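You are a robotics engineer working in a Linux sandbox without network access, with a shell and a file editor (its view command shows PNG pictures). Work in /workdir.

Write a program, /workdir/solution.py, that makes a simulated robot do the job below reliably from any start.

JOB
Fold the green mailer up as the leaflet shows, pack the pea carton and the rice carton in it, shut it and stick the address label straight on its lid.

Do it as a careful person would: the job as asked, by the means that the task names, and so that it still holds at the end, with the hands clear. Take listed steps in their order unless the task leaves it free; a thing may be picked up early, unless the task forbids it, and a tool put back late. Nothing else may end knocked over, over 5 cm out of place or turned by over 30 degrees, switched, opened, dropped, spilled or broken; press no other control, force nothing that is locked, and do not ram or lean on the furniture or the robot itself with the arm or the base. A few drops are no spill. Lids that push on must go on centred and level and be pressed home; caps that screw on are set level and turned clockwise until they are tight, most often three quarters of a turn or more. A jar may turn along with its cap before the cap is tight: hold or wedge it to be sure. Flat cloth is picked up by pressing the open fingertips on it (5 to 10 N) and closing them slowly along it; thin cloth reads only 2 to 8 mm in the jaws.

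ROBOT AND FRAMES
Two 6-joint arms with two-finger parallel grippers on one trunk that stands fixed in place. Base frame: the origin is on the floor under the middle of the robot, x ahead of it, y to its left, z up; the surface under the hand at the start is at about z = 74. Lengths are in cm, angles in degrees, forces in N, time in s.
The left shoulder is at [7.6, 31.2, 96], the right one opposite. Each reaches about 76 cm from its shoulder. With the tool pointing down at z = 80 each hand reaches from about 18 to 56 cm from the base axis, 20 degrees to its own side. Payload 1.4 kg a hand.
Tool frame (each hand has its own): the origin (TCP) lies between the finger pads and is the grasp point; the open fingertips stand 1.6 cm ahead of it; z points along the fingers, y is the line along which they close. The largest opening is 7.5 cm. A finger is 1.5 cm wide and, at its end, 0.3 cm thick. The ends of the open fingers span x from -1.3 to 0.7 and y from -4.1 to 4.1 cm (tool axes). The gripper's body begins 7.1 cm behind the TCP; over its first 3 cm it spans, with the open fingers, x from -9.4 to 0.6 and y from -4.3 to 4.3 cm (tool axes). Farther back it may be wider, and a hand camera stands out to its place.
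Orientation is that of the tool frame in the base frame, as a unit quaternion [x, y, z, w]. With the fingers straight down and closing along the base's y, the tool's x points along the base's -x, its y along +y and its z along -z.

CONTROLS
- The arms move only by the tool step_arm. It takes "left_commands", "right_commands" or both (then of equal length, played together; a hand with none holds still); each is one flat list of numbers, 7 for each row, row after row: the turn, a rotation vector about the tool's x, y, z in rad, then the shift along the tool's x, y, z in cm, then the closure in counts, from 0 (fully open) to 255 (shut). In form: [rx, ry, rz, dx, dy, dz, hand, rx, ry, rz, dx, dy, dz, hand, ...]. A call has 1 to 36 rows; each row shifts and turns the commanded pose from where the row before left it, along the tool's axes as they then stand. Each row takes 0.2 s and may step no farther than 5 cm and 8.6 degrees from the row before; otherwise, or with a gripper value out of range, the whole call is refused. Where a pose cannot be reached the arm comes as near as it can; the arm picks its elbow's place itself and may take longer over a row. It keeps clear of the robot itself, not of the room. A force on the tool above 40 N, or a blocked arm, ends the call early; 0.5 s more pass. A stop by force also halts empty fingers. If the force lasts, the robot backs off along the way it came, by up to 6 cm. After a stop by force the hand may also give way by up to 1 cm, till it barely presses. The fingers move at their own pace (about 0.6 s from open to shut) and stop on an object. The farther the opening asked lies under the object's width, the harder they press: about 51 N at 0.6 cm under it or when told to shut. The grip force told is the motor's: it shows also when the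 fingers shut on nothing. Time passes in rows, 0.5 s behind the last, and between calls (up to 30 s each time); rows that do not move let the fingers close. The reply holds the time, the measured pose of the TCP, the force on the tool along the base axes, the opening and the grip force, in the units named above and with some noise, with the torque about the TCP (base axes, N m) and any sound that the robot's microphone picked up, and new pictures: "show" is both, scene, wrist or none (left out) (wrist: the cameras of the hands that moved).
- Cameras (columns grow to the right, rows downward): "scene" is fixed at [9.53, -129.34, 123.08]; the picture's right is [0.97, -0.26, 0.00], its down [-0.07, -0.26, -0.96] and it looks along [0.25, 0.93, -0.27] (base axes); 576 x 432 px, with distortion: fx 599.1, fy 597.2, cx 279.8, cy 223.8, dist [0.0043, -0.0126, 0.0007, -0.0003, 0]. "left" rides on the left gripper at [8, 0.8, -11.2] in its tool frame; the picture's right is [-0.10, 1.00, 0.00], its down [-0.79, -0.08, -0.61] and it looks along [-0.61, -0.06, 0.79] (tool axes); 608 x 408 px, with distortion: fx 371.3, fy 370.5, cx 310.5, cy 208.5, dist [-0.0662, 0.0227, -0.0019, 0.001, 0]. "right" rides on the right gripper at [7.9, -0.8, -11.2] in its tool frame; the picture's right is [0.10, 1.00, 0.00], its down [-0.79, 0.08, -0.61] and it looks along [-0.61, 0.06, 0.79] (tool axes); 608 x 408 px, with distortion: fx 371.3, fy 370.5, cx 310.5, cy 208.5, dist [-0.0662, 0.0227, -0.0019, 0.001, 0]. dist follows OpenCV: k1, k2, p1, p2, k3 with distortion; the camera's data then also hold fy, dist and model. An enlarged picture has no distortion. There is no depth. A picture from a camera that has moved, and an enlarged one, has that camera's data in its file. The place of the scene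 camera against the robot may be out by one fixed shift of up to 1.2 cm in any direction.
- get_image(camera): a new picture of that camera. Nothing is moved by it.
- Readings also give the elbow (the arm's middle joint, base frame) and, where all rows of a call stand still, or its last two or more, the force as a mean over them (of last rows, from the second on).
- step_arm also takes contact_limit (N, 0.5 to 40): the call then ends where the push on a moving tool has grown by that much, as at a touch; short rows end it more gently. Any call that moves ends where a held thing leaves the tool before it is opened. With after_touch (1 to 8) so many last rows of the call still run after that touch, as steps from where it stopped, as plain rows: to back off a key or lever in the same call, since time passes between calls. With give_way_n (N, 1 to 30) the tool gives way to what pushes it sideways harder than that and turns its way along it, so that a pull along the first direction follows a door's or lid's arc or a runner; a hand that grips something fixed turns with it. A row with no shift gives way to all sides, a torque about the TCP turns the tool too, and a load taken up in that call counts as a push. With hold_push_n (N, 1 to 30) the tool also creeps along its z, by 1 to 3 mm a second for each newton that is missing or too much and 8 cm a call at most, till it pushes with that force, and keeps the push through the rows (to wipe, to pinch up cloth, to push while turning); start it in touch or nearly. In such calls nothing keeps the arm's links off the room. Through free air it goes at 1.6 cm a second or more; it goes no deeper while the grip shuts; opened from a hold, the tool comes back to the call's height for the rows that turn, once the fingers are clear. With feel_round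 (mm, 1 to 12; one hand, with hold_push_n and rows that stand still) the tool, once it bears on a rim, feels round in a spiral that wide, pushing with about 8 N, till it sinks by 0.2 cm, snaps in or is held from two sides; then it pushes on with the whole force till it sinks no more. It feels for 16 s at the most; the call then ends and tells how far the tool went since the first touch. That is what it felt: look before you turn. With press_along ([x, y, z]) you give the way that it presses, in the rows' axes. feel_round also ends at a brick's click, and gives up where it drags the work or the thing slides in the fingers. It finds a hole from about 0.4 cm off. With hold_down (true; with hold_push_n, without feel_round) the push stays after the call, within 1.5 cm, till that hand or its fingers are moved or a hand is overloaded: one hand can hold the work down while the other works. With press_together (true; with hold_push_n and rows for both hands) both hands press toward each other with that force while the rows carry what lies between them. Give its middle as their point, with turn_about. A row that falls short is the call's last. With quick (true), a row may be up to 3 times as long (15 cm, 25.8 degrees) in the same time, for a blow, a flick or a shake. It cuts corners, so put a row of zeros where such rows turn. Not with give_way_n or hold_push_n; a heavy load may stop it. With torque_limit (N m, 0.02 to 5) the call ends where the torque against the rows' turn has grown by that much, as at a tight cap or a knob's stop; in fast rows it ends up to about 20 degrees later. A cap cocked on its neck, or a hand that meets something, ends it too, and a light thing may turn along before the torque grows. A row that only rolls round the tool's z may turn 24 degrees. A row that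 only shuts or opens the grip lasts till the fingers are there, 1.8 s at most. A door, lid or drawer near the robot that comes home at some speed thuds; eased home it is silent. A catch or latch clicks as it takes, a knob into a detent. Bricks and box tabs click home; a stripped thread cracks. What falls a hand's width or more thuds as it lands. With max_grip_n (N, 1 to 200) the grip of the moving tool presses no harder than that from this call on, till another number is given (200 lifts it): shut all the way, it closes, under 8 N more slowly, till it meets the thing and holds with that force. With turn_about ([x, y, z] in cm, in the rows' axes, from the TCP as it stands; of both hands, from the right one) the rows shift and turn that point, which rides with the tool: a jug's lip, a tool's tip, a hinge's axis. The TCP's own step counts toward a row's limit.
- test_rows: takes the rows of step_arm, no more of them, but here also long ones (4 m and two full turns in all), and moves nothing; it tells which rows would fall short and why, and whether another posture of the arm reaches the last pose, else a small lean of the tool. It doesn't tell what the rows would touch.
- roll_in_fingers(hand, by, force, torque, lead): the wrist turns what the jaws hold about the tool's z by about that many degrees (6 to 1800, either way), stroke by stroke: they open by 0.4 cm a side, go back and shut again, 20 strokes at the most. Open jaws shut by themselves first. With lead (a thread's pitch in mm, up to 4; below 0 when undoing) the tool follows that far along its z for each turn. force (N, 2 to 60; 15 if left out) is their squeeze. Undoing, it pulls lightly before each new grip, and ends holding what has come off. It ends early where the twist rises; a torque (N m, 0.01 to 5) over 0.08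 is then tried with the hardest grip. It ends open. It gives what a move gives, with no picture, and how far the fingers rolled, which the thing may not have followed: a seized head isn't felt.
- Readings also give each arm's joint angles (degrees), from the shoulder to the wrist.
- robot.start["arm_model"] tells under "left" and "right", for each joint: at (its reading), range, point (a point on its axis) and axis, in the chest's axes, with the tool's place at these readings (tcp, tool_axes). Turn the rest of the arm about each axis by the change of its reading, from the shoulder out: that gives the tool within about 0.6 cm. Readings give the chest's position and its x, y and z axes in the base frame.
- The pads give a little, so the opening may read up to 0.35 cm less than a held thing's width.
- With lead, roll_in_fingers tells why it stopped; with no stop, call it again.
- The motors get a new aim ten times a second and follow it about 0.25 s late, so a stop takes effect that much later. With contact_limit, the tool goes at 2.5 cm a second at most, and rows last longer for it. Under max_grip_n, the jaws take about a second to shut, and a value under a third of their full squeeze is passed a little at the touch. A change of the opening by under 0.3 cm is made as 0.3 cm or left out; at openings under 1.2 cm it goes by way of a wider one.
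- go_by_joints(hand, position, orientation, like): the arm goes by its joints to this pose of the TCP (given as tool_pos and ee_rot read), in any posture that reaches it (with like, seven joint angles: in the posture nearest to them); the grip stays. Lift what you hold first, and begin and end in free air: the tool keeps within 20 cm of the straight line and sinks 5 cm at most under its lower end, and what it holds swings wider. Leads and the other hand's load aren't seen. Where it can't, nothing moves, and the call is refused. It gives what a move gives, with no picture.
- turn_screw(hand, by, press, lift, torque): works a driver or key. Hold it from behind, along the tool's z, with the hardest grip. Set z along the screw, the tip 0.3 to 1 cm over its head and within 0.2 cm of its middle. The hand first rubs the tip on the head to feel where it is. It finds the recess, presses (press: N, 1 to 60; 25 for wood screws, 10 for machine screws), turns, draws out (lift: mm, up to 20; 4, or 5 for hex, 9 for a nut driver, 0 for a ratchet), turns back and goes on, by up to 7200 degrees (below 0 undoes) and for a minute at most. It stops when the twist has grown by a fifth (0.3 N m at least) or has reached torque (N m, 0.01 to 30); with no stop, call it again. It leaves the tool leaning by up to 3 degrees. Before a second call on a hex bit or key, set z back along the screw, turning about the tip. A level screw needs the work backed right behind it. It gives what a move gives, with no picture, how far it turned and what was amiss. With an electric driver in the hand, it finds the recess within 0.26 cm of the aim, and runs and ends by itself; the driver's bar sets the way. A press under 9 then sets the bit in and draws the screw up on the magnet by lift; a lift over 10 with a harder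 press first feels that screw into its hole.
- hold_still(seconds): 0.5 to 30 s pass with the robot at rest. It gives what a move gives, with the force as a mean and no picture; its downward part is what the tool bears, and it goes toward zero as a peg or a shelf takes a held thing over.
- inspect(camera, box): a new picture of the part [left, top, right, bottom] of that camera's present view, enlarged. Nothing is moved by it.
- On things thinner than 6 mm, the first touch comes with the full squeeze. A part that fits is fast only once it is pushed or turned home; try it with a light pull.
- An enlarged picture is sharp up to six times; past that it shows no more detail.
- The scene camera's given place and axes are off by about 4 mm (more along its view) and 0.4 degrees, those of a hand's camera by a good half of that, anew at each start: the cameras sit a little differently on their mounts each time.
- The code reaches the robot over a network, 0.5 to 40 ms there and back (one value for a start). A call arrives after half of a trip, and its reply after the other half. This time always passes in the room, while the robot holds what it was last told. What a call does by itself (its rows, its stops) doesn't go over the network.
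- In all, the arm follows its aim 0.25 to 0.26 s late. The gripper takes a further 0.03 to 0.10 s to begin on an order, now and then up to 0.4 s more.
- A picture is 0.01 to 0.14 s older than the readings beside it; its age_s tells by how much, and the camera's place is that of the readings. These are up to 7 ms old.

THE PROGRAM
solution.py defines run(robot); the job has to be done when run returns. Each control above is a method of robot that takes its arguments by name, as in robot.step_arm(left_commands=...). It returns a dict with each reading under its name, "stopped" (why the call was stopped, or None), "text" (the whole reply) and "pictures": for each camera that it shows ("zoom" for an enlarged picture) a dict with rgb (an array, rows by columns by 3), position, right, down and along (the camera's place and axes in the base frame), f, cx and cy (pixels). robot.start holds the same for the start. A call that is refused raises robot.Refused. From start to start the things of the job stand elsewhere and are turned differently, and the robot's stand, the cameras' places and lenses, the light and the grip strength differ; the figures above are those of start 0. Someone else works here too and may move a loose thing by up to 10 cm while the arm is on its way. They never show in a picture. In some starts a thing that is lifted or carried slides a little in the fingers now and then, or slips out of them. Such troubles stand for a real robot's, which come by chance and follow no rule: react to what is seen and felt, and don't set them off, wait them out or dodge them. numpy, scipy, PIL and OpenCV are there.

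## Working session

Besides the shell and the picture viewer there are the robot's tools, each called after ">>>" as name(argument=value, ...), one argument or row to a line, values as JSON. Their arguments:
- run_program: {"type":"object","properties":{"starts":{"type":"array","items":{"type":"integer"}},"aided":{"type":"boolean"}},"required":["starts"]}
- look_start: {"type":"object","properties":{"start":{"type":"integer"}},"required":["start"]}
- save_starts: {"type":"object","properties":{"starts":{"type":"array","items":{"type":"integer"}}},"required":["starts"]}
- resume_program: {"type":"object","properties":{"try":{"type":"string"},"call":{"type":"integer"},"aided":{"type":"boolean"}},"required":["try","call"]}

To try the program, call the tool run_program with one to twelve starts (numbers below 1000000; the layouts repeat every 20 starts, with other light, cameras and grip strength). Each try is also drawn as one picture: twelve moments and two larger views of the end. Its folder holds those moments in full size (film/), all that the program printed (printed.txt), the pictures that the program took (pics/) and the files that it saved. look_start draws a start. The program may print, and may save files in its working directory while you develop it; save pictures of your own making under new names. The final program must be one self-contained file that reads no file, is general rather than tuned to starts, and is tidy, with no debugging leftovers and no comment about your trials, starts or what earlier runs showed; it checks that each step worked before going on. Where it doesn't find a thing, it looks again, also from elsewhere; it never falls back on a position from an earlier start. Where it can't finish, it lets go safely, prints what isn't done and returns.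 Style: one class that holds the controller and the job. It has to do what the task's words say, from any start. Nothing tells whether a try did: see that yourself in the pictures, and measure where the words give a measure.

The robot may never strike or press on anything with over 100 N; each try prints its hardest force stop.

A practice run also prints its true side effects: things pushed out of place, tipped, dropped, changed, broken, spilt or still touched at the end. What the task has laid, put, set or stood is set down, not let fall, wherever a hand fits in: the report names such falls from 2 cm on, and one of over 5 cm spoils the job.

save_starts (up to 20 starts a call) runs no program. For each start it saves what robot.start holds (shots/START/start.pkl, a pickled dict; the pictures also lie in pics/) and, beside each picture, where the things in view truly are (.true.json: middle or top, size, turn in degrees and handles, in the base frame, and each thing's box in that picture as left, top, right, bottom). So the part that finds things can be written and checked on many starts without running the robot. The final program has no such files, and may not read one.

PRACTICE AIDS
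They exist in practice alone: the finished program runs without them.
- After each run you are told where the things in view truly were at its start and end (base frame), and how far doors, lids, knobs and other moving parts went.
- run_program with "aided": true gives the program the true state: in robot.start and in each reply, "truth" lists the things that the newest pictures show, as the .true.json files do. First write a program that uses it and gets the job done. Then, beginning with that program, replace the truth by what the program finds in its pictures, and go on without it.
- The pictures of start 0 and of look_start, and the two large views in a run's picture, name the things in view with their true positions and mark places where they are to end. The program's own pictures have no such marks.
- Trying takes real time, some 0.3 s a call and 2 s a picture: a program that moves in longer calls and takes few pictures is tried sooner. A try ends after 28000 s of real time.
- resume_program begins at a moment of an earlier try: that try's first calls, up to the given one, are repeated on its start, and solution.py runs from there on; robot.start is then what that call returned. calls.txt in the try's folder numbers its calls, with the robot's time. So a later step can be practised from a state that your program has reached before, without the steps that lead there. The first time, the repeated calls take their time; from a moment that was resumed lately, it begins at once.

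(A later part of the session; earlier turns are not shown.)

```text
truly, parts that move: green mailer right wall top turns from 90 (shut) to 0 (open) degrees: 0 at the start, -0.4 to 98.9 on the way, 88.4 at the end; green mailer right inner wall turns from 90 (shut) to 0 (open) degrees: 0 at the start, -2.2 to 111.3 on the way, 90.8 at the end; green mailer right outer wall turns from 90 (shut) to 0 (open) degrees: 0 at the start, 0 to 90.5 on the way, 89.5 at the end; green mailer right back ear turns from 90 (shut) to 0 (open) degrees: 0 at the start, -30.7 to 144.8 on the way, 89.5 at the end; green mailer right front ear turns from 90 (shut) to 0 (open) degrees: -0 at the start, -22.1 to 144.7 on the way, 89.5 at the end; green mailer right lid wing turns from 90 (shut) to 0 (open) degrees: 0 at the start, -5.1 to 161.6 on the way, 91.1 at the end; green mailer back wall turns from 90 (shut) to 0 (open) degrees: -0 at the start, -0 to 148.7 on the way, 91 at the end; green mailer front wall turns from 90 (shut) to 0 (open) degrees: 0 at the start, 0 to 144 on the way, 89.4 at the end

start 215: the program ran to its end; ended at 1111 s after 507 calls; force stops 0; side effects: none; picture: runs/119_start215/film.png
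truly, at the start (base frame, cm): green mailer middle [37.7, -6.8, 74.1], turned -95.0 degrees; pea carton middle [41.6, 26.0, 76.3], turned -85.0 degrees; green mailer inside top [38.1, -6.9, 74.3], turned -95.0 degrees; rice carton middle [52.6, 26.4, 76.3], turned -92.0 degrees; address label middle [39.0, -48.1, 82.4], turned -83.0 degrees; green mailer right wall top middle [36.2, -22.7, 74.1], turned to 0.0 degrees (shut 90.0, open 0.0); green mailer right outer wall middle [36.5, -19.8, 74.1], turned to 0.0 degrees (shut 90.0, open 0.0); green mailer right inner wall middle [35.9, -25.7, 74.1], turned to 0.0 degrees (shut 90.0, open 0.0); green mailer right front ear middle [27.8, -18.7, 74.1], turned to -0.0 degrees (shut 90.0, open 0.0); green mailer right back ear middle [45.1, -20.3, 74.1], turned to 0.0 degrees (shut 90.0, open 0.0); green mailer front wall middle [29.0, -6.0, 74.1], turned to 0.0 degrees (shut 90.0, open 0.0); green mailer back wall middle [46.5, -7.7, 74.1], turned to -0.0 degrees (shut 90.0, open 0.0); green mailer right lid wing middle [54.2, -19.6, 74.1], turned to 0.0 degrees (shut 90.0, open 0.0); label feeder middle [42.6, -47.6, 78.6], turned -83.0 degrees; green mailer lid middle [55.1, -8.5, 74.1], turned to -0.0 degrees (shut 90.0, open 0.0); green mailer left outer wall middle [38.9, 6.1, 74.1], turned to 0.0 degrees (shut 90.0, open 0.0)
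truly, at the end (base frame, cm): green mailer middle [41.5, -3.3, 74.1], turned -94.0 degrees; pea carton middle [42.4, -6.7, 75.7], turned -3.0 degrees; green mailer inside top [41.9, -3.3, 74.3], turned -94.0 degrees; rice carton middle [42.4, 0.9, 75.7], turned -7.0 degrees; address label middle [39.0, -48.1, 82.4], turned -83.0 degrees; green mailer right lid wing middle [44.3, -12.5, 85.3], turned to 94.9 degrees (shut 90.0, open 0.0); green mailer left lid wing middle [45.5, 5.4, 85.3], turned to 98.4 degrees (shut 90.0, open 0.0); green mailer left wall top middle [42.2, 6.7, 79.5], turned to 88.4 degrees (shut 90.0, open 0.0); green mailer right wall top middle [40.8, -13.3, 79.5], turned to 90.2 degrees (shut 90.0, open 0.0); green mailer left front ear middle [38.7, 6.9, 76.7], turned to 89.5 degrees (shut 90.0, open 0.0); green mailer left outer wall middle [42.2, 7.0, 76.8], turned to 89.5 degrees (shut 90.0, open 0.0); green mailer right outer wall middle [40.8, -13.6, 76.8], turned to 89.5 degrees (shut 90.0, open 0.0); green mailer right front ear middle [37.4, -13.1, 76.7], turned to 89.5 degrees (shut 90.0, open 0.0); green mailer left inner wall middle [42.1, 6.3, 76.9], turned to 90.8 degrees (shut 90.0, open 0.0); green mailer right inner wall middle [40.9, -12.9, 76.8], turned to 89.0 degrees (shut 90.0, open 0.0); green mailer tuck flap middle [45.8, -3.6, 93.6], turned to -2.0 degrees (shut 90.0, open 0.0)
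truly, parts that move: green mailer right wall top turns from 90 (shut) to 0 (open) degrees: 0 at the start, -0.3 to 99.4 on the way, 90.2 at the end; green mailer right outer wall turns from 90 (shut) to 0 (open) degrees: 0 at the start, 0 to 90.5 on the way, 89.5 at the end; green mailer right inner wall turns from 90 (shut) to 0 (open) degrees: 0 at the start, -1.2 to 108.1 on the way, 89 at the end; green mailer right front ear turns from 90 (shut) to 0 (open) degrees: -0 at the start, -20.9 to 150.3 on the way, 89.5 at the end; green mailer right back ear turns from 90 (shut) to 0 (open) degrees: 0 at the start, -70.9 to 151.6 on the way, 89.5 at the end; green mailer front wall turns from 90 (shut) to 0 (open) degrees: 0 at the start, 0 to 143.6 on the way, 89.6 at the end; green mailer back wall turns from 90 (shut) to 0 (open) degrees: -0 at the start, -0 to 159.8 on the way, 90.8 at the end; green mailer right lid wing turns from 90 (shut) to 0 (open) degrees: 0 at the start, -4 to 163.8 on the way, 94.9 at the end
Not finished: the lid is not shut (the step failed each time); the steps after that are not done.

start 216: the program ran to its end; ended at 826 s after 388 calls; force stops 0; side effects: none; picture: runs/119_start216/film.png
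truly, at the start (base frame, cm): green mailer middle [42.4, -5.4, 74.1], turned -112.0 degrees; pea carton middle [46.8, 26.4, 76.3], turned -91.0 degrees; green mailer inside top [42.8, -5.5, 74.3], turned -112.0 degrees; rice carton middle [57.8, 25.7, 76.3], turned -98.0 degrees; address label middle [42.6, -47.6, 82.4], turned -83.0 degrees; green mailer right wall top middle [36.4, -20.2, 74.1], turned to 0.0 degrees (shut 90.0, open 0.0); green mailer right outer wall middle [37.5, -17.4, 74.1], turned to 0.0 degrees (shut 90.0, open 0.0); green mailer right inner wall middle [35.3, -22.9, 74.1], turned to 0.0 degrees (shut 90.0, open 0.0); green mailer right front ear middle [29.6, -13.8, 74.1], turned to -0.0 degrees (shut 90.0, open 0.0); green mailer right back ear middle [45.7, -20.4, 74.1], turned to 0.0 degrees (shut 90.0, open 0.0); green mailer front wall middle [34.3, -2.0, 74.1], turned to 0.0 degrees (shut 90.0, open 0.0); green mailer back wall middle [50.6, -8.7, 74.1], turned to -0.0 degrees (shut 90.0, open 0.0); green mailer right lid wing middle [54.6, -22.4, 74.1], turned to 0.0 degrees (shut 90.0, open 0.0); green mailer lid middle [58.6, -12.0, 74.1], turned to -0.0 degrees (shut 90.0, open 0.0); label feeder middle [46.3, -47.2, 78.6], turned -83.0 degrees; green mailer left outer wall middle [47.4, 6.7, 74.1], turned to 0.0 degrees (shut 90.0, open 0.0)
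truly, at the end (base frame, cm): green mailer middle [41.8, -4.2, 74.1], turned -88.0 degrees; address label middle [42.7, -6.1, 79.5], turned -89.0 degrees; green mailer right wall top middle [42.2, -14.3, 79.5], turned to 89.7 degrees (shut 90.0, open 0.0); green mailer left wall top middle [41.4, 5.8, 79.5], turned to 87.9 degrees (shut 90.0, open 0.0); green mailer right outer wall middle [42.3, -14.6, 76.8], turned to 89.5 degrees (shut 90.0, open 0.0); green mailer left outer wall middle [41.4, 6.1, 76.8], turned to 89.5 degrees (shut 90.0, open 0.0); green mailer right lid wing middle [42.2, -13.4, 77.3], turned to 91.0 degrees (shut 90.0, open 0.0); green mailer right inner wall middle [42.2, -13.9, 76.9], turned to 89.6 degrees (shut 90.0, open 0.0); green mailer left lid wing middle [41.4, 4.9, 77.3], turned to 92.9 degrees (shut 90.0, open 0.0); green mailer left inner wall middle [41.4, 5.4, 76.9], turned to 91.3 degrees (shut 90.0, open 0.0); green mailer lid middle [41.9, -4.2, 79.2], turned to 91.2 degrees (shut 90.0, open 0.0); green mailer front wall middle [35.6, -4.5, 76.8], turned to 89.4 degrees (shut 90.0, open 0.0); green mailer tuck flap middle [36.0, -4.5, 76.7], turned to 88.3 degrees (shut 90.0, open 0.0); green mailer back wall middle [47.9, -4.0, 76.8], turned to 91.0 degrees (shut 90.0, open 0.0); parcel goods board middle [52.3, 26.1, 75.9], turned -94.0 degrees; label feeder middle [46.3, -47.2, 78.6], turned -83.0 degrees
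truly, parts that move: green mailer right wall top turns from 90 (shut) to 0 (open) degrees: 0 at the start, -0.2 to 99.4 on the way, 89.7 at the end; green mailer right outer wall turns from 90 (shut) to 0 (open) degrees: 0 at the start, 0 to 90.5 on the way, 89.5 at the end; green mailer right inner wall turns from 90 (shut) to 0 (open) degrees: 0 at the start, -0.6 to 107.2 on the way, 89.6 at the end; green mailer right front ear turns from 90 (shut) to 0 (open) degrees: -0 at the start, -31 to 146.6 on the way, 89.5 at the end; green mailer right back ear turns from 90 (shut) to 0 (open) degrees: 0 at the start, -68.1 to 147.9 on the way, 89.5 at the end; green mailer front wall turns from 90 (shut) to 0 (open) degrees: 0 at the start, 0 to 147.4 on the way, 89.4 at the end; green mailer back wall turns from 90 (shut) to 0 (open) degrees: -0 at the start, -0 to 158.9 on the way, 91 at the end; green mailer right lid wing turns from 90 (shut) to 0 (open) degrees: 0 at the start, -3.3 to 161.5 on the way, 91 at the end

start 217: the program ran to its end; ended at 866 s after 398 calls; force stops 1, the hardest at 40 N; side effects: none; picture: runs/119_start217/film.png
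truly, at the start (base frame, cm): green mailer middle [38.5, -10.5, 74.1], turned -77.0 degrees; pea carton middle [37.9, 25.3, 76.3], turned -81.0 degrees; green mailer inside top [38.9, -10.4, 74.3], turned -77.0 degrees; rice carton middle [48.9, 26.4, 76.3], turned -88.0 degrees; address label middle [38.2, -43.4, 82.4], turned -81.0 degrees; green mailer left front ear middle [27.2, 0.0, 74.1], turned to -0.0 degrees (shut 90.0, open 0.0); green mailer left inner wall middle [34.2, 8.0, 74.1], turned to 0.0 degrees (shut 90.0, open 0.0); green mailer left wall top middle [34.9, 5.1, 74.1], turned to 0.0 degrees (shut 90.0, open 0.0); green mailer left outer wall middle [35.6, 2.2, 74.1], turned to 0.0 degrees (shut 90.0, open 0.0); green mailer front wall middle [29.9, -12.4, 74.1], turned to 0.0 degrees (shut 90.0, open 0.0); green mailer left back ear middle [44.1, 3.9, 74.1], turned to 0.0 degrees (shut 90.0, open 0.0); green mailer right front ear middle [32.9, -24.8, 74.1], turned to -0.0 degrees (shut 90.0, open 0.0); green mailer right outer wall middle [41.4, -23.1, 74.1], turned to 0.0 degrees (shut 90.0, open 0.0); green mailer right wall top middle [42.1, -26.0, 74.1], turned to 0.0 degrees (shut 90.0, open 0.0); green mailer right inner wall middle [42.7, -28.9, 74.1], turned to 0.0 degrees (shut 90.0, open 0.0); green mailer back wall middle [47.1, -8.5, 74.1], turned to -0.0 degrees (shut 90.0, open 0.0)
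truly, at the end (base frame, cm): green mailer middle [42.4, -4.1, 74.1], turned -85.0 degrees; address label middle [43.3, -6.2, 79.4], turned -84.0 degrees; green mailer left wall top middle [41.5, 5.9, 79.5], turned to 88.1 degrees (shut 90.0, open 0.0); green mailer right wall top middle [43.2, -14.1, 79.5], turned to 88.8 degrees (shut 90.0, open 0.0); green mailer left outer wall middle [41.5, 6.2, 76.8], turned to 89.5 degrees (shut 90.0, open 0.0); green mailer left lid wing middle [41.6, 5.0, 77.3], turned to 90.6 degrees (shut 90.0, open 0.0); green mailer left inner wall middle [41.6, 5.5, 76.9], turned to 91.2 degrees (shut 90.0, open 0.0); green mailer right outer wall middle [43.2, -14.4, 76.8], turned to 89.5 degrees (shut 90.0, open 0.0); green mailer right lid wing middle [43.1, -13.3, 77.3], turned to 90.8 degrees (shut 90.0, open 0.0); green mailer right inner wall middle [43.2, -13.7, 76.9], turned to 90.4 degrees (shut 90.0, open 0.0); parcel goods board middle [43.4, 25.8, 75.9], turned -84.0 degrees; green mailer lid middle [42.4, -4.1, 79.2], turned to 91.3 degrees (shut 90.0, open 0.0); label feeder middle [41.8, -42.8, 78.6], turned -81.0 degrees; green mailer front wall middle [36.2, -4.6, 76.8], turned to 89.4 degrees (shut 90.0, open 0.0); green mailer tuck flap middle [36.5, -4.6, 76.7], turned to 88.2 degrees (shut 90.0, open 0.0); green mailer back wall middle [48.5, -3.6, 76.8], turned to 90.9 degrees (shut 90.0, open 0.0)
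truly, parts that move: green mailer left front ear turns from 90 (shut) to 0 (open) degrees: -0 at the start, -20.7 to 149.3 on the way, 89.5 at the end; green mailer left inner wall turns from 90 (shut) to 0 (open) degrees: 0 at the start, -0.7 to 111.9 on the way, 91.2 at the end; green mailer left wall top turns from 90 (shut) to 0 (open) degrees: 0 at the start, -0.7 to 98.3 on the way, 88.1 at the end; green mailer left outer wall turns from 90 (shut) to 0 (open) degrees: 0 at the start, 0 to 90.5 on the way, 89.5 at the end; green mailer front wall turns from 90 (shut) to 0 (open) degrees: 0 at the start, 0 to 143.5 on the way, 89.4 at the end; green mailer left back ear turns from 90 (shut) to 0 (open) degrees: 0 at the start, -36 to 145.2 on the way, 89.5 at the end; green mailer right front ear turns from 90 (shut) to 0 (open) degrees: -0 at the start, -20.7 to 150.1 on the way, 89.5 at the end; green mailer right outer wall turns from 90 (shut) to 0 (open) degrees: 0 at the start, 0 to 90.5 on the way, 89.5 at the end

start 218: the program ran to its end; ended at 837 s after 379 calls; force stops 0; side effects: none; picture: runs/119_start218/film.png
truly, at the start (base frame, cm): green mailer middle [36.2, 0.7, 74.1], turned -134.0 degrees; pea carton middle [40.9, 46.4, 76.3], turned 170.0 degrees; green mailer inside top [36.5, 0.5, 74.3], turned -134.0 degrees; rice carton middle [38.4, 35.7, 76.3], turned 163.0 degrees; address label middle [31.6, -37.1, 82.4], turned -79.0 degrees; label feeder middle [35.2, -36.4, 78.6], turned -79.0 degrees; parcel label board middle [40.1, -35.4, 75.9], turned -79.0 degrees; green mailer left front ear middle [38.9, 15.9, 74.1], turned to -0.0 degrees (shut 90.0, open 0.0); parcel goods board middle [39.6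, 41.1, 75.9], turned 167.0 degrees; green mailer front wall middle [29.9, 6.9, 74.1], turned to 0.0 degrees (shut 90.0, open 0.0); green mailer right lid wing middle [41.1, -19.5, 74.1], turned to 0.0 degrees (shut 90.0, open 0.0); green mailer left outer wall middle [45.3, 10.1, 74.1], turned to 0.0 degrees (shut 90.0, open 0.0); green mailer left wall top middle [47.4, 12.2, 74.1], turned to 0.0 degrees (shut 90.0, open 0.0); green mailer right back ear middle [33.6, -14.4, 74.1], turned to 0.0 degrees (shut 90.0, open 0.0); green mailer left inner wall middle [49.4, 14.3, 74.1], turned to 0.0 degrees (shut 90.0, open 0.0); green mailer right inner wall middle [23.0, -12.8, 74.1], turned to 0.0 degrees (shut 90.0, open 0.0)
truly, at the end (base frame, cm): green mailer middle [41.1, -3.7, 74.1], turned -92.0 degrees; address label middle [41.7, -5.8, 79.4], turned -89.0 degrees; green mailer left wall top middle [41.5, 6.4, 79.5], turned to 88.0 degrees (shut 90.0, open 0.0); green mailer right wall top middle [40.7, -13.7, 79.5], turned to 89.9 degrees (shut 90.0, open 0.0); green mailer left outer wall middle [41.5, 6.7, 76.8], turned to 89.5 degrees (shut 90.0, open 0.0); green mailer left lid wing middle [41.4, 5.5, 77.3], turned to 91.9 degrees (shut 90.0, open 0.0); green mailer left inner wall middle [41.5, 6.0, 76.9], turned to 91.2 degrees (shut 90.0, open 0.0); green mailer right outer wall middle [40.7, -14.0, 76.8], turned to 89.5 degrees (shut 90.0, open 0.0); green mailer right lid wing middle [40.7, -12.8, 77.3], turned to 91.5 degrees (shut 90.0, open 0.0); green mailer right inner wall middle [40.8, -13.3, 76.8], turned to 89.3 degrees (shut 90.0, open 0.0); label feeder middle [35.2, -36.4, 78.6], turned -78.0 degrees; parcel label board middle [40.0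, -35.4, 75.9], turned -79.0 degrees; green mailer lid middle [41.2, -3.7, 79.2], turned to 91.3 degrees (shut 90.0, open 0.0); green mailer front wall middle [34.9, -3.4, 76.8], turned to 89.4 degrees (shut 90.0, open 0.0); green mailer tuck flap middle [35.2, -3.4, 76.7], turned to 88.2 degrees (shut 90.0, open 0.0); green mailer back wall middle [47.2, -3.9, 76.8], turned to 90.9 degrees (shut 90.0, open 0.0)
truly, parts that move: green mailer left front ear turns from 90 (shut) to 0 (open) degrees: -0 at the start, -27.9 to 146.7 on the way, 89.5 at the end; green mailer front wall turns from 90 (shut) to 0 (open) degrees: 0 at the start, 0 to 146.5 on the way, 89.4 at the end; green mailer right lid wing turns from 90 (shut) to 0 (open) degrees: 0 at the start, -5.2 to 161.8 on the way, 91.5 at the end; green mailer left outer wall turns from 90 (shut) to 0 (open) degrees: 0 at the start, 0 to 90.5 on the way, 89.5 at the end; green mailer left wall top turns from 90 (shut) to 0 (open) degrees: 0 at the start, -0.2 to 98.3 on the way, 88 at the end; green mailer right back ear turns from 90 (shut) to 0 (open) degrees: 0 at the start, -36.7 to 148 on the way, 89.5 at the end; green mailer left inner wall turns from 90 (shut) to 0 (open) degrees: 0 at the start, -1.5 to 111.5 on the way, 91.2 at the end; green mailer right inner wall turns from 90 (shut) to 0 (open) degrees: 0 at the start, -3 to 105.3 on the way, 89.3 at the end

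start 219: the program ran to its end; ended at 869 s after 400 calls; force stops 0; side effects: none; picture: runs/119_start219/film.png
truly, at the start (base frame, cm): green mailer middle [38.3, 8.2, 74.1], turned -87.0 degrees; pea carton middle [39.3, 53.1, 76.3], turned -167.0 degrees; green mailer inside top [38.7, 8.2, 74.3], turned -87.0 degrees; rice carton middle [41.1, 42.3, 76.3], turned -174.0 degrees; address label middle [36.8, -31.3, 82.4], turned -93.0 degrees; green mailer right front ear middle [30.4, -5.0, 74.1], turned to -0.0 degrees (shut 90.0, open 0.0); green mailer front wall middle [29.5, 7.7, 74.1], turned to 0.0 degrees (shut 90.0, open 0.0); green mailer right outer wall middle [39.1, -4.8, 74.1], turned to 0.0 degrees (shut 90.0, open 0.0); green mailer right wall top middle [39.2, -7.8, 74.1], turned to 0.0 degrees (shut 90.0, open 0.0); green mailer right inner wall middle [39.4, -10.7, 74.1], turned to 0.0 degrees (shut 90.0, open 0.0); green mailer left inner wall middle [37.2, 27.1, 74.1], turned to 0.0 degrees (shut 90.0, open 0.0); green mailer left wall top middle [37.4, 24.1, 74.1], turned to 0.0 degrees (shut 90.0, open 0.0); green mailer left front ear middle [28.9, 20.3, 74.1], turned to -0.0 degrees (shut 90.0, open 0.0); green mailer left outer wall middle [37.5, 21.2, 74.1], turned to 0.0 degrees (shut 90.0, open 0.0); green mailer right back ear middle [47.7, -4.0, 74.1], turned to 0.0 degrees (shut 90.0, open 0.0); green mailer back wall middle [47.1, 8.7, 74.1], turned to -0.0 degrees (shut 90.0, open 0.0)
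truly, at the end (base frame, cm): green mailer middle [41.6, 0.4, 74.1], turned -90.0 degrees; address label middle [42.8, -1.9, 79.4], turned -93.0 degrees; green mailer right wall top middle [41.6, -9.7, 79.5], turned to 89.3 degrees (shut 90.0, open 0.0); green mailer left wall top middle [41.6, 10.4, 79.5], turned to 86.9 degrees (shut 90.0, open 0.0); green mailer right outer wall middle [41.6, -10.0, 76.8], turned to 89.5 degrees (shut 90.0, open 0.0); green mailer right lid wing middle [41.6, -8.8, 77.3], turned to 91.5 degrees (shut 90.0, open 0.0); green mailer right inner wall middle [41.6, -9.3, 76.9], turned to 89.9 degrees (shut 90.0, open 0.0); green mailer left outer wall middle [41.6, 10.7, 76.8], turned to 89.5 degrees (shut 90.0, open 0.0); green mailer left lid wing middle [41.6, 9.5, 77.3], turned to 92.5 degrees (shut 90.0, open 0.0); green mailer left inner wall middle [41.6, 10.0, 76.9], turned to 92.3 degrees (shut 90.0, open 0.0); label feeder middle [40.6, -31.5, 78.6], turned -93.0 degrees; green mailer lid middle [41.7, 0.4, 79.2], turned to 91.3 degrees (shut 90.0, open 0.0); parcel label board middle [45.4, -31.7, 75.9], turned -93.0 degrees; green mailer front wall middle [35.5, 0.3, 76.8], turned to 89.4 degrees (shut 90.0, open 0.0); green mailer tuck flap middle [35.8, 0.3, 76.7], turned to 88.2 degrees (shut 90.0, open 0.0); green mailer back wall middle [47.7, 0.4, 76.8], turned to 90.9 degrees (shut 90.0, open 0.0)
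truly, parts that move: green mailer right front ear turns from 90 (shut) to 0 (open) degrees: -0 at the start, -22.7 to 148.8 on the way, 89.5 at the end; green mailer front wall turns from 90 (shut) to 0 (open) degrees: 0 at the start, 0 to 144.3 on the way, 89.4 at the end; green mailer right outer wall turns from 90 (shut) to 0 (open) degrees: 0 at the start, 0 to 90.5 on the way, 89.5 at the end; green mailer right wall top turns from 90 (shut) to 0 (open) degrees: 0 at the start, -0.6 to 99.3 on the way, 89.3 at the end; green mailer right inner wall turns from 90 (shut) to 0 (open) degrees: 0 at the start, -3.1 to 109.8 on the way, 89.9 at the end; green mailer left inner wall turns from 90 (shut) to 0 (open) degrees: 0 at the start, -0.9 to 111 on the way, 92.3 at the end; green mailer left wall top turns from 90 (shut) to 0 (open) degrees: 0 at the start, -0.3 to 98.9 on the way, 86.9 at the end; green mailer left front ear turns from 90 (shut) to 0 (open) degrees: -0 at the start, -22.7 to 149 on the way, 89.5 at the end

start 222: the program ran to its end; ended at 900 s after 427 calls; force stops 1, the hardest at 40 N; side effects: none; picture: runs/119_start222/film.png
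truly, at the start (base frame, cm): green mailer middle [48.4, -8.8, 74.1], turned -129.0 degrees; pea carton middle [51.5, 21.0, 76.3], turned -82.0 degrees; green mailer inside top [48.7, -9.1, 74.3], turned -129.0 degrees; rice carton middle [62.4, 22.0, 76.3], turned -89.0 degrees; address label middle [46.7, -54.3, 82.4], turned -76.0 degrees; green mailer right front ear middle [33.6, -13.2, 74.1], turned to -0.0 degrees (shut 90.0, open 0.0); green mailer right inner wall middle [36.4, -23.5, 74.1], turned to 0.0 degrees (shut 90.0, open 0.0); green mailer right wall top middle [38.2, -21.2, 74.1], turned to 0.0 degrees (shut 90.0, open 0.0); green mailer right outer wall middle [40.1, -18.9, 74.1], turned to 0.0 degrees (shut 90.0, open 0.0); green mailer front wall middle [41.6, -3.3, 74.1], turned to 0.0 degrees (shut 90.0, open 0.0); green mailer right back ear middle [47.0, -24.2, 74.1], turned to 0.0 degrees (shut 90.0, open 0.0); green mailer back wall middle [55.2, -14.4, 74.1], turned to -0.0 degrees (shut 90.0, open 0.0); green mailer right lid wing middle [55.0, -28.6, 74.1], turned to 0.0 degrees (shut 90.0, open 0.0); green mailer left front ear middle [49.7, 6.5, 74.1], turned to -0.0 degrees (shut 90.0, open 0.0); green mailer left outer wall middle [56.6, 1.2, 74.1], turned to 0.0 degrees (shut 90.0, open 0.0); green mailer lid middle [61.9, -19.9, 74.1], turned to 0.0 degrees (shut 90.0, open 0.0)
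truly, at the end (base frame, cm): green mailer middle [42.9, -5.9, 74.1], turned -85.0 degrees; address label middle [44.0, -8.1, 79.4], turned -86.0 degrees; green mailer left wall top middle [42.1, 4.1, 79.5], turned to 83.0 degrees (shut 90.0, open 0.0); green mailer right wall top middle [43.7, -15.9, 79.5], turned to 87.9 degrees (shut 90.0, open 0.0); green mailer left outer wall middle [42.1, 4.4, 76.8], turned to 89.5 degrees (shut 90.0, open 0.0); green mailer left lid wing middle [42.1, 3.2, 77.3], turned to 90.5 degrees (shut 90.0, open 0.0); green mailer left inner wall middle [42.2, 3.7, 76.9], turned to 96.1 degrees (shut 90.0, open 0.0); green mailer right outer wall middle [43.8, -16.2, 76.8], turned to 89.5 degrees (shut 90.0, open 0.0); green mailer right lid wing middle [43.6, -15.0, 77.3], turned to 92.8 degrees (shut 90.0, open 0.0); green mailer right inner wall middle [43.7, -15.5, 76.9], turned to 91.4 degrees (shut 90.0, open 0.0); green mailer lid middle [43.0, -5.9, 79.2], turned to 91.2 degrees (shut 90.0, open 0.0); green mailer front wall middle [36.8, -6.4, 76.8], turned to 89.4 degrees (shut 90.0, open 0.0); green mailer tuck flap middle [37.1, -6.4, 76.7], turned to 88.3 degrees (shut 90.0, open 0.0); green mailer back wall middle [49.0, -5.4, 76.8], turned to 91.0 degrees (shut 90.0, open 0.0); parcel goods board middle [56.9, 21.7, 75.9], turned -85.0 degrees; label feeder middle [50.3, -53.4, 78.6], turned -76.0 degrees
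truly, parts that move: green mailer right front ear turns from 90 (shut) to 0 (open) degrees: -0 at the start, -33.4 to 146.7 on the way, 89.5 at the end; green mailer right inner wall turns from 90 (shut) to 0 (open) degrees: 0 at the start, -1.2 to 104.8 on the way, 91.4 at the end; green mailer right wall top turns from 90 (shut) to 0 (open) degrees: 0 at the start, -0.2 to 99.5 on the way, 87.9 at the end; green mailer right outer wall turns from 90 (shut) to 0 (open) degrees: 0 at the start, 0 to 90.5 on the way, 89.5 at the end; green mailer front wall turns from 90 (shut) to 0 (open) degrees: 0 at the start, 0 to 148 on the way, 89.4 at the end; green mailer right back ear turns from 90 (shut) to 0 (open) degrees: 0 at the start, -17.8 to 146.5 on the way, 89.5 at the end; green mailer back wall turns from 90 (shut) to 0 (open) degrees: -0 at the start, -0 to 143.9 on the way, 91 at the end; green mailer right lid wing turns from 90 (shut) to 0 (open) degrees: 0 at the start, -0.8 to 165.4 on the way, 92.8 at the end

start 228: the program ran to its end; ended at 811 s after 382 calls; force stops 1, the hardest at 40 N; side effects: none; picture: runs/119_start228/film.png
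truly, at the start (base frame, cm): green mailer middle [37.6, 8.4, 74.1], turned -75.0 degrees; pea carton middle [43.3, 40.2, 76.3], turned 82.0 degrees; green mailer inside top [38.0, 8.5, 74.3], turned -75.0 degrees; rice carton middle [32.5, 42.3, 76.3], turned 75.0 degrees; address label middle [29.2, -31.1, 82.4], turned -91.0 degrees; green mailer left inner wall middle [32.8, 26.6, 74.1], turned to 0.0 degrees (shut 90.0, open 0.0); green mailer left wall top middle [33.5, 23.8, 74.1], turned to 0.0 degrees (shut 90.0, open 0.0); green mailer left outer wall middle [34.3, 20.9, 74.1], turned to 0.0 degrees (shut 90.0, open 0.0); parcel goods board middle [37.9, 41.3, 75.9], turned 79.0 degrees; green mailer left front ear middle [26.0, 18.4, 74.1], turned to -0.0 degrees (shut 90.0, open 0.0); green mailer left back ear middle [42.8, 22.8, 74.1], turned to 0.0 degrees (shut 90.0, open 0.0); green mailer right front ear middle [32.4, -6.1, 74.1], turned to -0.0 degrees (shut 90.0, open 0.0); green mailer front wall middle [29.1, 6.1, 74.1], turned to 0.0 degrees (shut 90.0, open 0.0); green mailer right outer wall middle [40.9, -4.2, 74.1], turned to 0.0 degrees (shut 90.0, open 0.0); green mailer right wall top middle [41.7, -7.1, 74.1], turned to 0.0 degrees (shut 90.0, open 0.0); green mailer right inner wall middle [42.4, -9.9, 74.1], turned to 0.0 degrees (shut 90.0, open 0.0)
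truly, at the end (base frame, cm): green mailer middle [41.9, 1.6, 74.1], turned -87.0 degrees; address label middle [42.9, -0.3, 79.4], turned -85.0 degrees; green mailer left wall top middle [41.3, 11.6, 79.5], turned to 87.2 degrees (shut 90.0, open 0.0); green mailer right wall top middle [42.5, -8.4, 79.5], turned to 89.0 degrees (shut 90.0, open 0.0); green mailer left outer wall middle [41.3, 12.0, 76.8], turned to 89.5 degrees (shut 90.0, open 0.0); green mailer right outer wall middle [42.5, -8.7, 76.8], turned to 89.5 degrees (shut 90.0, open 0.0); green mailer left lid wing middle [41.3, 10.8, 77.3], turned to 91.4 degrees (shut 90.0, open 0.0); green mailer right lid wing middle [42.4, -7.5, 77.3], turned to 91.6 degrees (shut 90.0, open 0.0); green mailer left inner wall middle [41.3, 11.2, 76.9], turned to 92.0 degrees (shut 90.0, open 0.0); green mailer right inner wall middle [42.5, -8.0, 76.9], turned to 90.3 degrees (shut 90.0, open 0.0); label feeder middle [33.0, -31.1, 78.6], turned -91.0 degrees; parcel label board middle [37.9, -31.2, 75.9], turned -91.0 degrees; green mailer lid middle [42.0, 1.6, 79.2], turned to 91.3 degrees (shut 90.0, open 0.0); green mailer front wall middle [35.7, 1.2, 76.8], turned to 89.4 degrees (shut 90.0, open 0.0); green mailer tuck flap middle [36.0, 1.3, 76.7], turned to 88.2 degrees (shut 90.0, open 0.0); green mailer back wall middle [48.0, 2.0, 76.8], turned to 90.9 degrees (shut 90.0, open 0.0)
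truly, parts that move: green mailer left inner wall turns from 90 (shut) to 0 (open) degrees: 0 at the start, -2.7 to 108.4 on the way, 92 at the end; green mailer left wall top turns from 90 (shut) to 0 (open) degrees: 0 at the start, -0.3 to 98.2 on the way, 87.2 at the end; green mailer left outer wall turns from 90 (shut) to 0 (open) degrees: 0 at the start, 0 to 90.6 on the way, 89.5 at the end; green mailer left front ear turns from 90 (shut) to 0 (open) degrees: -0 at the start, -19.1 to 148.3 on the way, 89.5 at the end; green mailer left back ear turns from 90 (shut) to 0 (open) degrees: 0 at the start, -40.4 to 153.7 on the way, 89.5 at the end; green mailer right front ear turns from 90 (shut) to 0 (open) degrees: -0 at the start, -19.1 to 146.6 on the way, 89.5 at the end; green mailer front wall turns from 90 (shut) to 0 (open) degrees: 0 at the start, 0 to 143 on the way, 89.4 at the end; green mailer right outer wall turns from 90 (shut) to 0 (open) degrees: 0 at the start, 0 to 90.5 on the way, 89.5 at the end

start 232: the program ran to its end; ended at 1034 s after 494 calls; force stops 0; side effects: none; picture: runs/119_start232/film.png
truly, at the start (base frame, cm): green mailer middle [47.8, -8.0, 74.1], turned -114.0 degrees; pea carton middle [52.0, 28.8, 76.3], turned -85.0 degrees; green mailer inside top [48.2, -8.2, 74.3], turned -114.0 degrees; rice carton middle [63.0, 29.1, 76.3], turned -92.0 degrees; address label middle [48.2, -39.6, 82.4], turned -85.0 degrees; green mailer right front ear middle [34.8, -16.1, 74.1], turned to -0.0 degrees (shut 90.0, open 0.0); green mailer right wall top middle [41.4, -22.6, 74.1], turned to 0.0 degrees (shut 90.0, open 0.0); green mailer right outer wall middle [42.6, -19.9, 74.1],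 turned to 0.0 degrees (shut 90.0, open 0.0); green mailer right inner wall middle [40.2, -25.3, 74.1], turned to 0.0 degrees (shut 90.0, open 0.0); green mailer left front ear middle [45.0, 7.1, 74.1], turned to -0.0 degrees (shut 90.0, open 0.0); green mailer front wall middle [39.8, -4.5, 74.1], turned to 0.0 degrees (shut 90.0, open 0.0); green mailer right back ear middle [50.6, -23.1, 74.1], turned to 0.0 degrees (shut 90.0, open 0.0); green mailer left outer wall middle [53.1, 3.9, 74.1], turned to 0.0 degrees (shut 90.0, open 0.0); green mailer back wall middle [55.9, -11.6, 74.1], turned to -0.0 degrees (shut 90.0, open 0.0); green mailer left wall top middle [54.3, 6.6, 74.1], turned to 0.0 degrees (shut 90.0, open 0.0); label feeder middle [51.8, -39.3, 78.6], turned -85.0 degrees
truly, at the end (base frame, cm): green mailer middle [47.4, -3.9, 74.1], turned -87.0 degrees; address label middle [48.2, -6.2, 79.4], turned -90.0 degrees; green mailer right wall top middle [48.0, -13.9, 79.5], turned to 87.2 degrees (shut 90.0, open 0.0); green mailer left wall top middle [46.9, 6.1, 79.5], turned to 87.7 degrees (shut 90.0, open 0.0); green mailer left outer wall middle [46.9, 6.4, 76.8], turned to 89.5 degrees (shut 90.0, open 0.0); green mailer right outer wall middle [48.0, -14.2, 76.8], turned to 89.5 degrees (shut 90.0, open 0.0); green mailer left lid wing middle [46.9, 5.2, 77.3], turned to 91.2 degrees (shut 90.0, open 0.0); green mailer right lid wing middle [47.9, -13.0, 77.3], turned to 91.3 degrees (shut 90.0, open 0.0); green mailer left inner wall middle [46.9, 5.7, 76.9], turned to 91.5 degrees (shut 90.0, open 0.0); green mailer right inner wall middle [48.0, -13.5, 76.9], turned to 92.0 degrees (shut 90.0, open 0.0); label feeder middle [51.8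, -39.3, 78.6], turned -85.0 degrees; green mailer lid middle [47.5, -3.9, 79.2], turned to 91.4 degrees (shut 90.0, open 0.0); green mailer front wall middle [41.3, -4.2, 76.8], turned to 89.4 degrees (shut 90.0, open 0.0); green mailer tuck flap middle [41.6, -4.2, 76.7], turned to 88.1 degrees (shut 90.0, open 0.0); green mailer back wall middle [53.5, -3.6, 76.8], turned to 90.8 degrees (shut 90.0, open 0.0); parcel label board middle [56.7, -38.9, 75.9], turned -85.0 degrees
truly, parts that move: green mailer right front ear turns from 90 (shut) to 0 (open) degrees: -0 at the start, -27.4 to 150.2 on the way, 89.5 at the end; green mailer right wall top turns from 90 (shut) to 0 (open) degrees: 0 at the start, -0.8 to 96.4 on the way, 87.2 at the end; green mailer right outer wall turns from 90 (shut) to 0 (open) degrees: 0 at the start, 0 to 90.5 on the way, 89.5 at the end; green mailer right inner wall turns from 90 (shut) to 0 (open) degrees: 0 at the start, -2.6 to 111.8 on the way, 92 at the end; green mailer left front ear turns from 90 (shut) to 0 (open) degrees: -0 at the start, -27.4 to 145.8 on the way, 89.5 at the end; green mailer front wall turns from 90 (shut) to 0 (open) degrees: 0 at the start, 0 to 146 on the way, 89.4 at the end; green mailer right back ear turns from 90 (shut) to 0 (open) degrees: 0 at the start, -68.3 to 146.5 on the way, 89.5 at the end; green mailer left outer wall turns from 90 (shut) to 0 (open) degrees: 0 at the start, 0 to 90.6 on the way, 89.5 at the end

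start 244: the program ran to its end; ended at 822 s after 379 calls; force stops 1, the hardest at 40 N; side effects: none; picture: runs/119_start244/film.png
truly, at the start (base frame, cm): green mailer middle [38.8, -15.7, 74.1], turned -68.0 degrees; pea carton middle [46.8, 37.7, 76.3], turned 165.0 degrees; green mailer inside top [39.2, -15.6, 74.3], turned -68.0 degrees; rice carton middle [43.4, 27.3, 76.3], turned 158.0 degrees; address label middle [36.8, -47.6, 82.4], turned -98.0 degrees; green mailer front wall middle [30.7, -19.0, 74.1], turned to 0.0 degrees (shut 90.0, open 0.0); green mailer left front ear middle [26.0, -7.2, 74.1], turned to -0.0 degrees (shut 90.0, open 0.0); green mailer left outer wall middle [34.0, -3.7, 74.1], turned to 0.0 degrees (shut 90.0, open 0.0); green mailer left wall top middle [32.8, -0.9, 74.1], turned to 0.0 degrees (shut 90.0, open 0.0); green mailer left inner wall middle [31.7, 1.8, 74.1], turned to 0.0 degrees (shut 90.0, open 0.0); green mailer back wall middle [47.0, -12.4, 74.1], turned to -0.0 degrees (shut 90.0, open 0.0); green mailer left back ear middle [42.1, -0.7, 74.1], turned to 0.0 degrees (shut 90.0, open 0.0); green mailer right front ear middle [35.6, -30.7, 74.1], turned to -0.0 degrees (shut 90.0, open 0.0); green mailer right outer wall middle [43.7, -27.8, 74.1], turned to 0.0 degrees (shut 90.0, open 0.0); green mailer right wall top middle [44.8, -30.5, 74.1], turned to 0.0 degrees (shut 90.0, open 0.0); green mailer right back ear middle [51.6, -24.2, 74.1], turned to 0.0 degrees (shut 90.0, open 0.0)
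truly, at the end (base frame, cm): green mailer middle [42.0, -6.1, 74.1], turned -96.0 degrees; address label middle [42.2, -8.1, 79.5], turned -94.0 degrees; green mailer left wall top middle [43.1, 3.9, 79.5], turned to 86.4 degrees (shut 90.0, open 0.0); green mailer right wall top middle [41.0, -16.0, 79.5], turned to 89.1 degrees (shut 90.0, open 0.0); green mailer left outer wall middle [43.1, 4.2, 76.8], turned to 89.5 degrees (shut 90.0, open 0.0); green mailer right outer wall middle [40.9, -16.3, 76.8], turned to 89.5 degrees (shut 90.0, open 0.0); green mailer left lid wing middle [43.0, 3.1, 77.3], turned to 89.7 degrees (shut 90.0, open 0.0); green mailer right lid wing middle [41.0, -15.1, 77.3], turned to 92.2 degrees (shut 90.0, open 0.0); green mailer left inner wall middle [43.1, 3.5, 76.9], turned to 92.8 degrees (shut 90.0, open 0.0); green mailer right inner wall middle [41.0, -15.6, 76.9], turned to 90.1 degrees (shut 90.0, open 0.0); green mailer lid middle [42.1, -6.1, 79.2], turned to 91.4 degrees (shut 90.0, open 0.0); green mailer front wall middle [35.9, -5.4, 76.8], turned to 89.4 degrees (shut 90.0, open 0.0); green mailer tuck flap middle [36.2, -5.4, 76.7], turned to 88.1 degrees (shut 90.0, open 0.0); parcel goods board middle [45.1, 32.5, 75.9], turned 162.0 degrees; green mailer back wall middle [48.1, -6.7, 76.8], turned to 90.8 degrees (shut 90.0, open 0.0); label feeder middle [40.5, -48.2, 78.6], turned -98.0 degrees
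truly, parts that move: green mailer front wall turns from 90 (shut) to 0 (open) degrees: 0 at the start, 0 to 143.5 on the way, 89.4 at the end; green mailer left front ear turns from 90 (shut) to 0 (open) degrees: -0 at the start, -20.5 to 149.5 on the way, 89.5 at the end; green mailer left outer wall turns from 90 (shut) to 0 (open) degrees: 0 at the start, 0 to 90.6 on the way, 89.5 at the end; green mailer left wall top turns from 90 (shut) to 0 (open) degrees: 0 at the start, -0.3 to 98.2 on the way, 86.4 at the end; green mailer left inner wall turns from 90 (shut) to 0 (open) degrees: 0 at the start, -1.6 to 111.1 on the way, 92.8 at the end; green mailer back wall turns from 90 (shut) to 0 (open) degrees: -0 at the start, -0 to 146.1 on the way, 90.8 at the end; green mailer left back ear turns from 90 (shut) to 0 (open) degrees: 0 at the start, -23.7 to 141.5 on the way, 89.5 at the end; green mailer right front ear turns from 90 (shut) to 0 (open) degrees: -0 at the start, -20.5 to 151.2 on the way, 89.5 at the end
```

```bash
cd /workdir; sed -n 135,305p src/e_pack.py
```

```text
        self.loose = {}

        def wing(angle, gap, force=0.0, radius=(2.6, 2.0, 3.0)[attempt % 3], out=0.0, rows=3):
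            ahead = radius * sind(angle) - 0.15 * cosd(angle)
            point = self.on_lid(opening, 7.2, ahead, -9.3 - radius * cosd(angle) - 0.15 * sind(angle) - out)
            return via(point, lean(90 - opening, 60, 90), ahead + 0.15 + gap, 1, rows, (0, force * sind(angle), 0))

        opening = self.opening()
        self.hold_carton([via((0, -24, 17), lean(5, 45, 90), 4)])
        self.move([wing(48, 1.3, out=8, rows=2), wing(48, 1.6, out=1.7, rows=2), wing(55, 1.6, rows=2),
                   wing(75, 1.5, 3.5), wing(95, 1.3, 6.5), wing(115, 0.8, 7), wing(135, 0.3, 7, 2.9),
                   wing(150, 0, 6, 3.2), wing(160, 0, 6, 3.2)], grip=20)
        squeezed = 0.7 < self.width() < 2.4
        self.wait(2)
        # The fingertip leaves close to the crease, since its pad would drag the wing open again by the edge.
        self.move([wing(150, 0.1, 2, 2.8), wing(130, 0.4, 1, 2.4), wing(110, 0.8, 0, 2.2), wing(92, 1.5, 0, 2.2),
                   wing(90, 1.9, 0, 2.2, 2.5, 2), wing(90, 1.9, 0, 2.2, 6, 2)], grip=200)
        self.move(other=self.rise(self.other))
        self.look(**{hand + ' wing': 90 if squeezed else 55})
        self.see_wings()
        return self.mailer[hand + ' wing'] > 83

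    def crease_flap(self, attempt):
        """Pinch the tuck flap from the side and fold it forward, leaning the lid back meanwhile."""
        self.use_nearer_hand()
        self.loose = {'flap': (0, 80), 'lid': (-20, 20)}

        def flap(angle, opening=90.0, width=0.0, out=0.0, rows=2, inward=0.0, back=0.0):
            point = self.on_lid(opening, 12 + 2.8 * cosd(angle), 2.8 * sind(angle), -6.2 - out)
            force = inward * vec(cosd(opening), 0, -sind(opening)) + back * vec(sind(opening), 0, cosd(opening))
            return via(point, ry(opening - angle - 90) @ lean(0, 50, 90), width, rows=rows, force=force)

        start, rest = max(0.0, self.mailer.get('flap', 0)), self.opening()
        self.hold_carton([via((2, -22, 21), lean(0, 45, 90), 5)])
        self.move([flap(start, rest, 5, 10), flap(start, rest, 5, 4), flap(start, rest, 5, rows=3),
                   flap(start, rows=4), flap(start)])
        pinched = self.width() > 0.1
        if pinched:
            self.move([flap(start + part * (108 - start), 90 + 30 * part, inward=2, back=5 * min(1, 0.3 + 2 * part))
                       for part in np.linspace(0.15, 1, 6)])
            self.wait(3)
            self.move([flap(88, 108, back=1.5), flap(68, 94), flap(54, 86)])
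            start = 54
        self.move([flap(start, 88, 3, rows=4), flap(start, 88, 3, 6)])
        self.move(other=self.rise(self.other))
        self.look(flap=start)
        return pinched

    def hold_side(self, work):
        """The other hand holds the box down by a side wall, clear of the lid; give the way on which it leaves."""
        holding = lean(0, 58)
        way = [via((-5, -16, 16), holding), via((-5, -12.5, 9), holding)]
        self.move(work, way)
        self.press(self.other, (-5, -9.2, LID_TOP), holding, 10, 2)
        return [via((-5, -9.2, LID_TOP + 0.3), holding, rows=3)] + way[::-1]

    def pull_box(self):
        """Slide a packed box back into reach, by the carton with which that also turns it straight."""
        x = max(40.5, self.edge + 7.5)
        self.use('right' if self.mailer['yaw'] < 0 else 'left')
        self.hold_carton([ASIDE])
        end = self.tip(self.other) + self.local(self.other, self.origin + (x - self.mailer['x'], 0, 0))
        self.move(other=[via(end, HOLDING, rows=12, force=(-6, 0, -10))])
        self.move(other=self.rise(self.other))
        self.look(x=x)

    def lift_lid(self):
        """Hook a lid that has sprung half open under its flap and lean it far back."""
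        self.use_nearer_hand()
        start = max(90 - self.mailer['lid'], 25)

        def under(opening, ahead=3.5):
            forward = np.interp(opening, (40, 110), (68, 50))
            return via(self.on_lid(opening, 12, ahead, 0), lean(forward, 40, 90), rows=2)

        self.loose = {'lid': (-20, 90), 'flap': (40, 100)}
        leaving = self.hold_side([via((-10, -14, 19), lean(35, 40, 90))])
        self.move([via(self.on_lid(start, 12, 4, 0) + (-8, -4, 2), lean(55, 55, 90)), under(start, 4)]
                  + [under(opening) for opening in np.linspace(start, 125, 7)[1:]])
        self.wait(5)
        self.move([under(opening) for opening in (105, 85, 65, 50)]
                  + [via(self.on_lid(50, 12, 4, 0) + (-7, -7, 1), lean(55, 55, 90)),
                     via((-10, -18, 19), lean(25, 30, 90))])
        self.move(other=leaving)
        self.look(lid=0, flap=50)

    def carry_lid(self):
        """Astride the lid's ridge, bend the flap under and carry the lid down; give the opening that is left.

        Each step starts from where the fingers have got to, so that the ridge keeps its depth in the jaws.
        """
        def astride(opening, angle, inward=0.0, closing=0.0, wider=0.0, above=0.0):
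            forward, ahead = np.clip(56 - opening, 0, 36), 3.1 * sind(angle) - 0.15 * cosd(angle)
            point = self.on_lid(opening, 12 + 3.1 * cosd(angle) + 0.15 * sind(angle) + above, ahead, -2)
            force = inward * vec(cosd(opening), 0, -sind(opening)) - closing * vec(sind(opening), 0, cosd(opening))
            return via(point, lean(forward, 36, 90), (ahead + 0.15) / sind(opening + forward) + wider, 1, 3, force)

        def measured():
            """The lid's opening and the flap's angle, as the two fingertips give them."""
            place, axes = self.pose(self.work)
            front, rear = sorted((self.local(self.work, place + axes @ vec(0, side * self.width() / 2, 1.6))
                                  - self.on_lid(0, 0, 0, 0) for side in (1, -1)), key=lambda tip: tip[0])
            opening = np.degrees(np.arctan2(rear[2], -rear[0])) - 1
            ahead, _, along = ry(90 - opening) @ front * (-1, 1, 1)
            return opening, np.degrees(np.arctan2(ahead, along - 12)) - 3

        def from_hinge():
            """How far the front fingertip is from the lid's hinge, and the opening that goes with its place."""
            u, _, z = self.tip() - self.on_lid(0, 0, 0, 0)
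            return np.hypot(u, z), np.degrees(np.arctan2(z, -u)) + 15

        start = max(self.opening(), 45)
        leaving = self.hold_side([via((0, -14, 25), lean(5, 40, 90), 5)])
        for _ in range(3):
            firm = self.flap_firmness
            self.move([astride(start, 55, wider=2.4, above=3.5), astride(start, 55, wider=2.4),
                       astride(start, 75, 3 * firm, wider=1.7), astride(start, 92, 5 * firm, wider=1.2),
                       astride(start - 2, 104, 6 * firm, wider=0.9)])
            for inward in firm * vec(7.5, 9, 11):
                radius, opening = from_hinge()
                if radius > 11.85:
                    self.move([astride(opening, 110, inward, -0.27 * inward, wider=0.3)])
            if from_hinge()[0] > 10.3:
                break
            # The finger has slid past the flap's edge, and the flap needs less of a push from now on.
            self.flap_firmness *= 0.6
            self.move(self.rise(self.work, 21, 3.5, self.width() + 0.8))
        else:
            return start
        (opening, angle), inward = measured(), 5.5 * firm
        # A hinge that was folded before gives way by itself and needs no push at first.
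        closing = np.interp(start - opening, (2, 12), (2, -1))
        for step in range(14):
            before, goal = opening, min(108 + 4 * step, 116)
            self.move([astride(max(opening - 11, 13), goal, inward, closing)])
            opening, angle = measured()
            wedged = self.reading[self.work + '_grasp_force'] > 1.3
            if opening < 16.5 or start > 80 and step and 45 < opening < 60 and not wedged:
                break
            closing = np.clip(closing + 0.2 * (min(9, before - 14) - before + opening),
                              np.interp(opening, (40, 60), (1, -1.5)), 5.5)
            inward = np.clip(inward + 0.12 * (goal - angle), 0, np.interp(opening, (20, 60), (3.5, 7)))
            if opening < 47:
                # From here on the box is not held, and a harder push would slide it away.
                inward = min(inward, (1.8 + closing * sind(opening)) / cosd(opening))
                if leaving:
                    self.move([astride(opening, goal, inward, closing)], leaving)
                    leaving = []
        return opening

    def shut_lid(self, attempt):
        """Tuck the lid in with one hand and press it home with the other."""
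        if 36 < self.mailer['lid'] < 66:
            self.lift_lid()
        if attempt and self.mailer['lid'] < 14:
            if self.mailer['x'] > 43.5:
                self.pull_box()
            self.see_wings()
            for hand in HANDS:
                if self.mailer[hand + ' wing'] < 83:
                    self.fold_wing(hand, attempt)
            self.mailer['flap'] = 52
            if self.flap_firmness == 1:
                self.crease_flap(attempt)
        self.use_nearer_hand()
        self.loose = {'lid': (0, 90), 'flap': (40, 100)}
        pressing = lean(5, 36, 90)
        tucked = self.mailer['lid'] >= 66 or self.carry_lid() < 21
        if tucked:
            self.move(other=[via((-2, -13, 15), pressing), via((-2.5, -6.3, 11), pressing),
                             via((-2.5, -6.3, 7.5), pressing, rows=4, force=(0, 0, -2))])
```

```bash
cd /workdir; cat > /tmp/zs.py <<'E'
import glob,cv2,numpy as np,sys
d=f'runs/{sys.argv[1]}'; lo,hi=int(sys.argv[2]),int(sys.argv[3]); kind=sys.argv[4] if len(sys.argv)>4 else 'zoom'
ims=[]
for p in sorted(glob.glob(d+f'/pics/*{kind}.png')):
    n=int(p.split('/')[-1][:3])
    if lo<=n<=hi:
        im=cv2.imread(p); im=cv2.resize(im,(320,240),interpolation=cv2.INTER_AREA); im=(255*(im/255.)**0.75).astype('u1'); cv2.putText(im,str(n),(5,20),0,0.7,(0,255,255),2); ims.append(im)
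ims+= [ims[0]*0]*(-len(ims)%5)
cv2.imwrite('/tmp/a.jpg',np.vstack([np.hstack(ims[i:i+5]) for i in range(0,len(ims),5)]),[1,88])
E
ls runs/119_start215/pics/*.png | sed 's/.*\///;s/.png//' | tail -110 | tr '\n' ' '; python3 /tmp/zs.py 119_start215 330 700
```

```text
039_right 041_left 042_right 043_zoom 052_left 053_right 054_zoom 077_left 078_right 079_zoom 105_left 106_right 107_zoom 136_left 137_right 138_zoom 153_left 154_right 155_zoom 170_left 171_right 172_zoom 179_left 180_zoom 207_left 208_right 209_zoom 216_right 217_zoom 240_left 241_right 242_zoom 245_left 247_left 253_left 254_right 255_zoom 260_left 261_right 262_zoom 263_left 266_left 268_left 274_left 275_right 276_zoom 281_left 282_right 283_zoom 284_left 292_left 293_right 294_zoom 304_left 305_right 306_zoom 308_right 319_left 320_right 321_zoom 323_left 336_left 337_right 338_zoom 363_left 364_right 365_zoom 375_left 376_right 377_zoom 384_left 385_right 386_zoom 388_right 417_left 418_right 419_zoom 428_left 429_right 430_zoom 432_left 443_left 444_right 445_zoom 447_left 458_left 459_right 460_zoom 462_right 491_left 492_right 493_zoom 503_left 504_right 505_zoom 512_left 513_right 514_zoom 516_left 526_left 527_right 528_zoom 530_left 541_left 542_right 543_zoom 545_right 559_left 560_right 561_zoom 
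```

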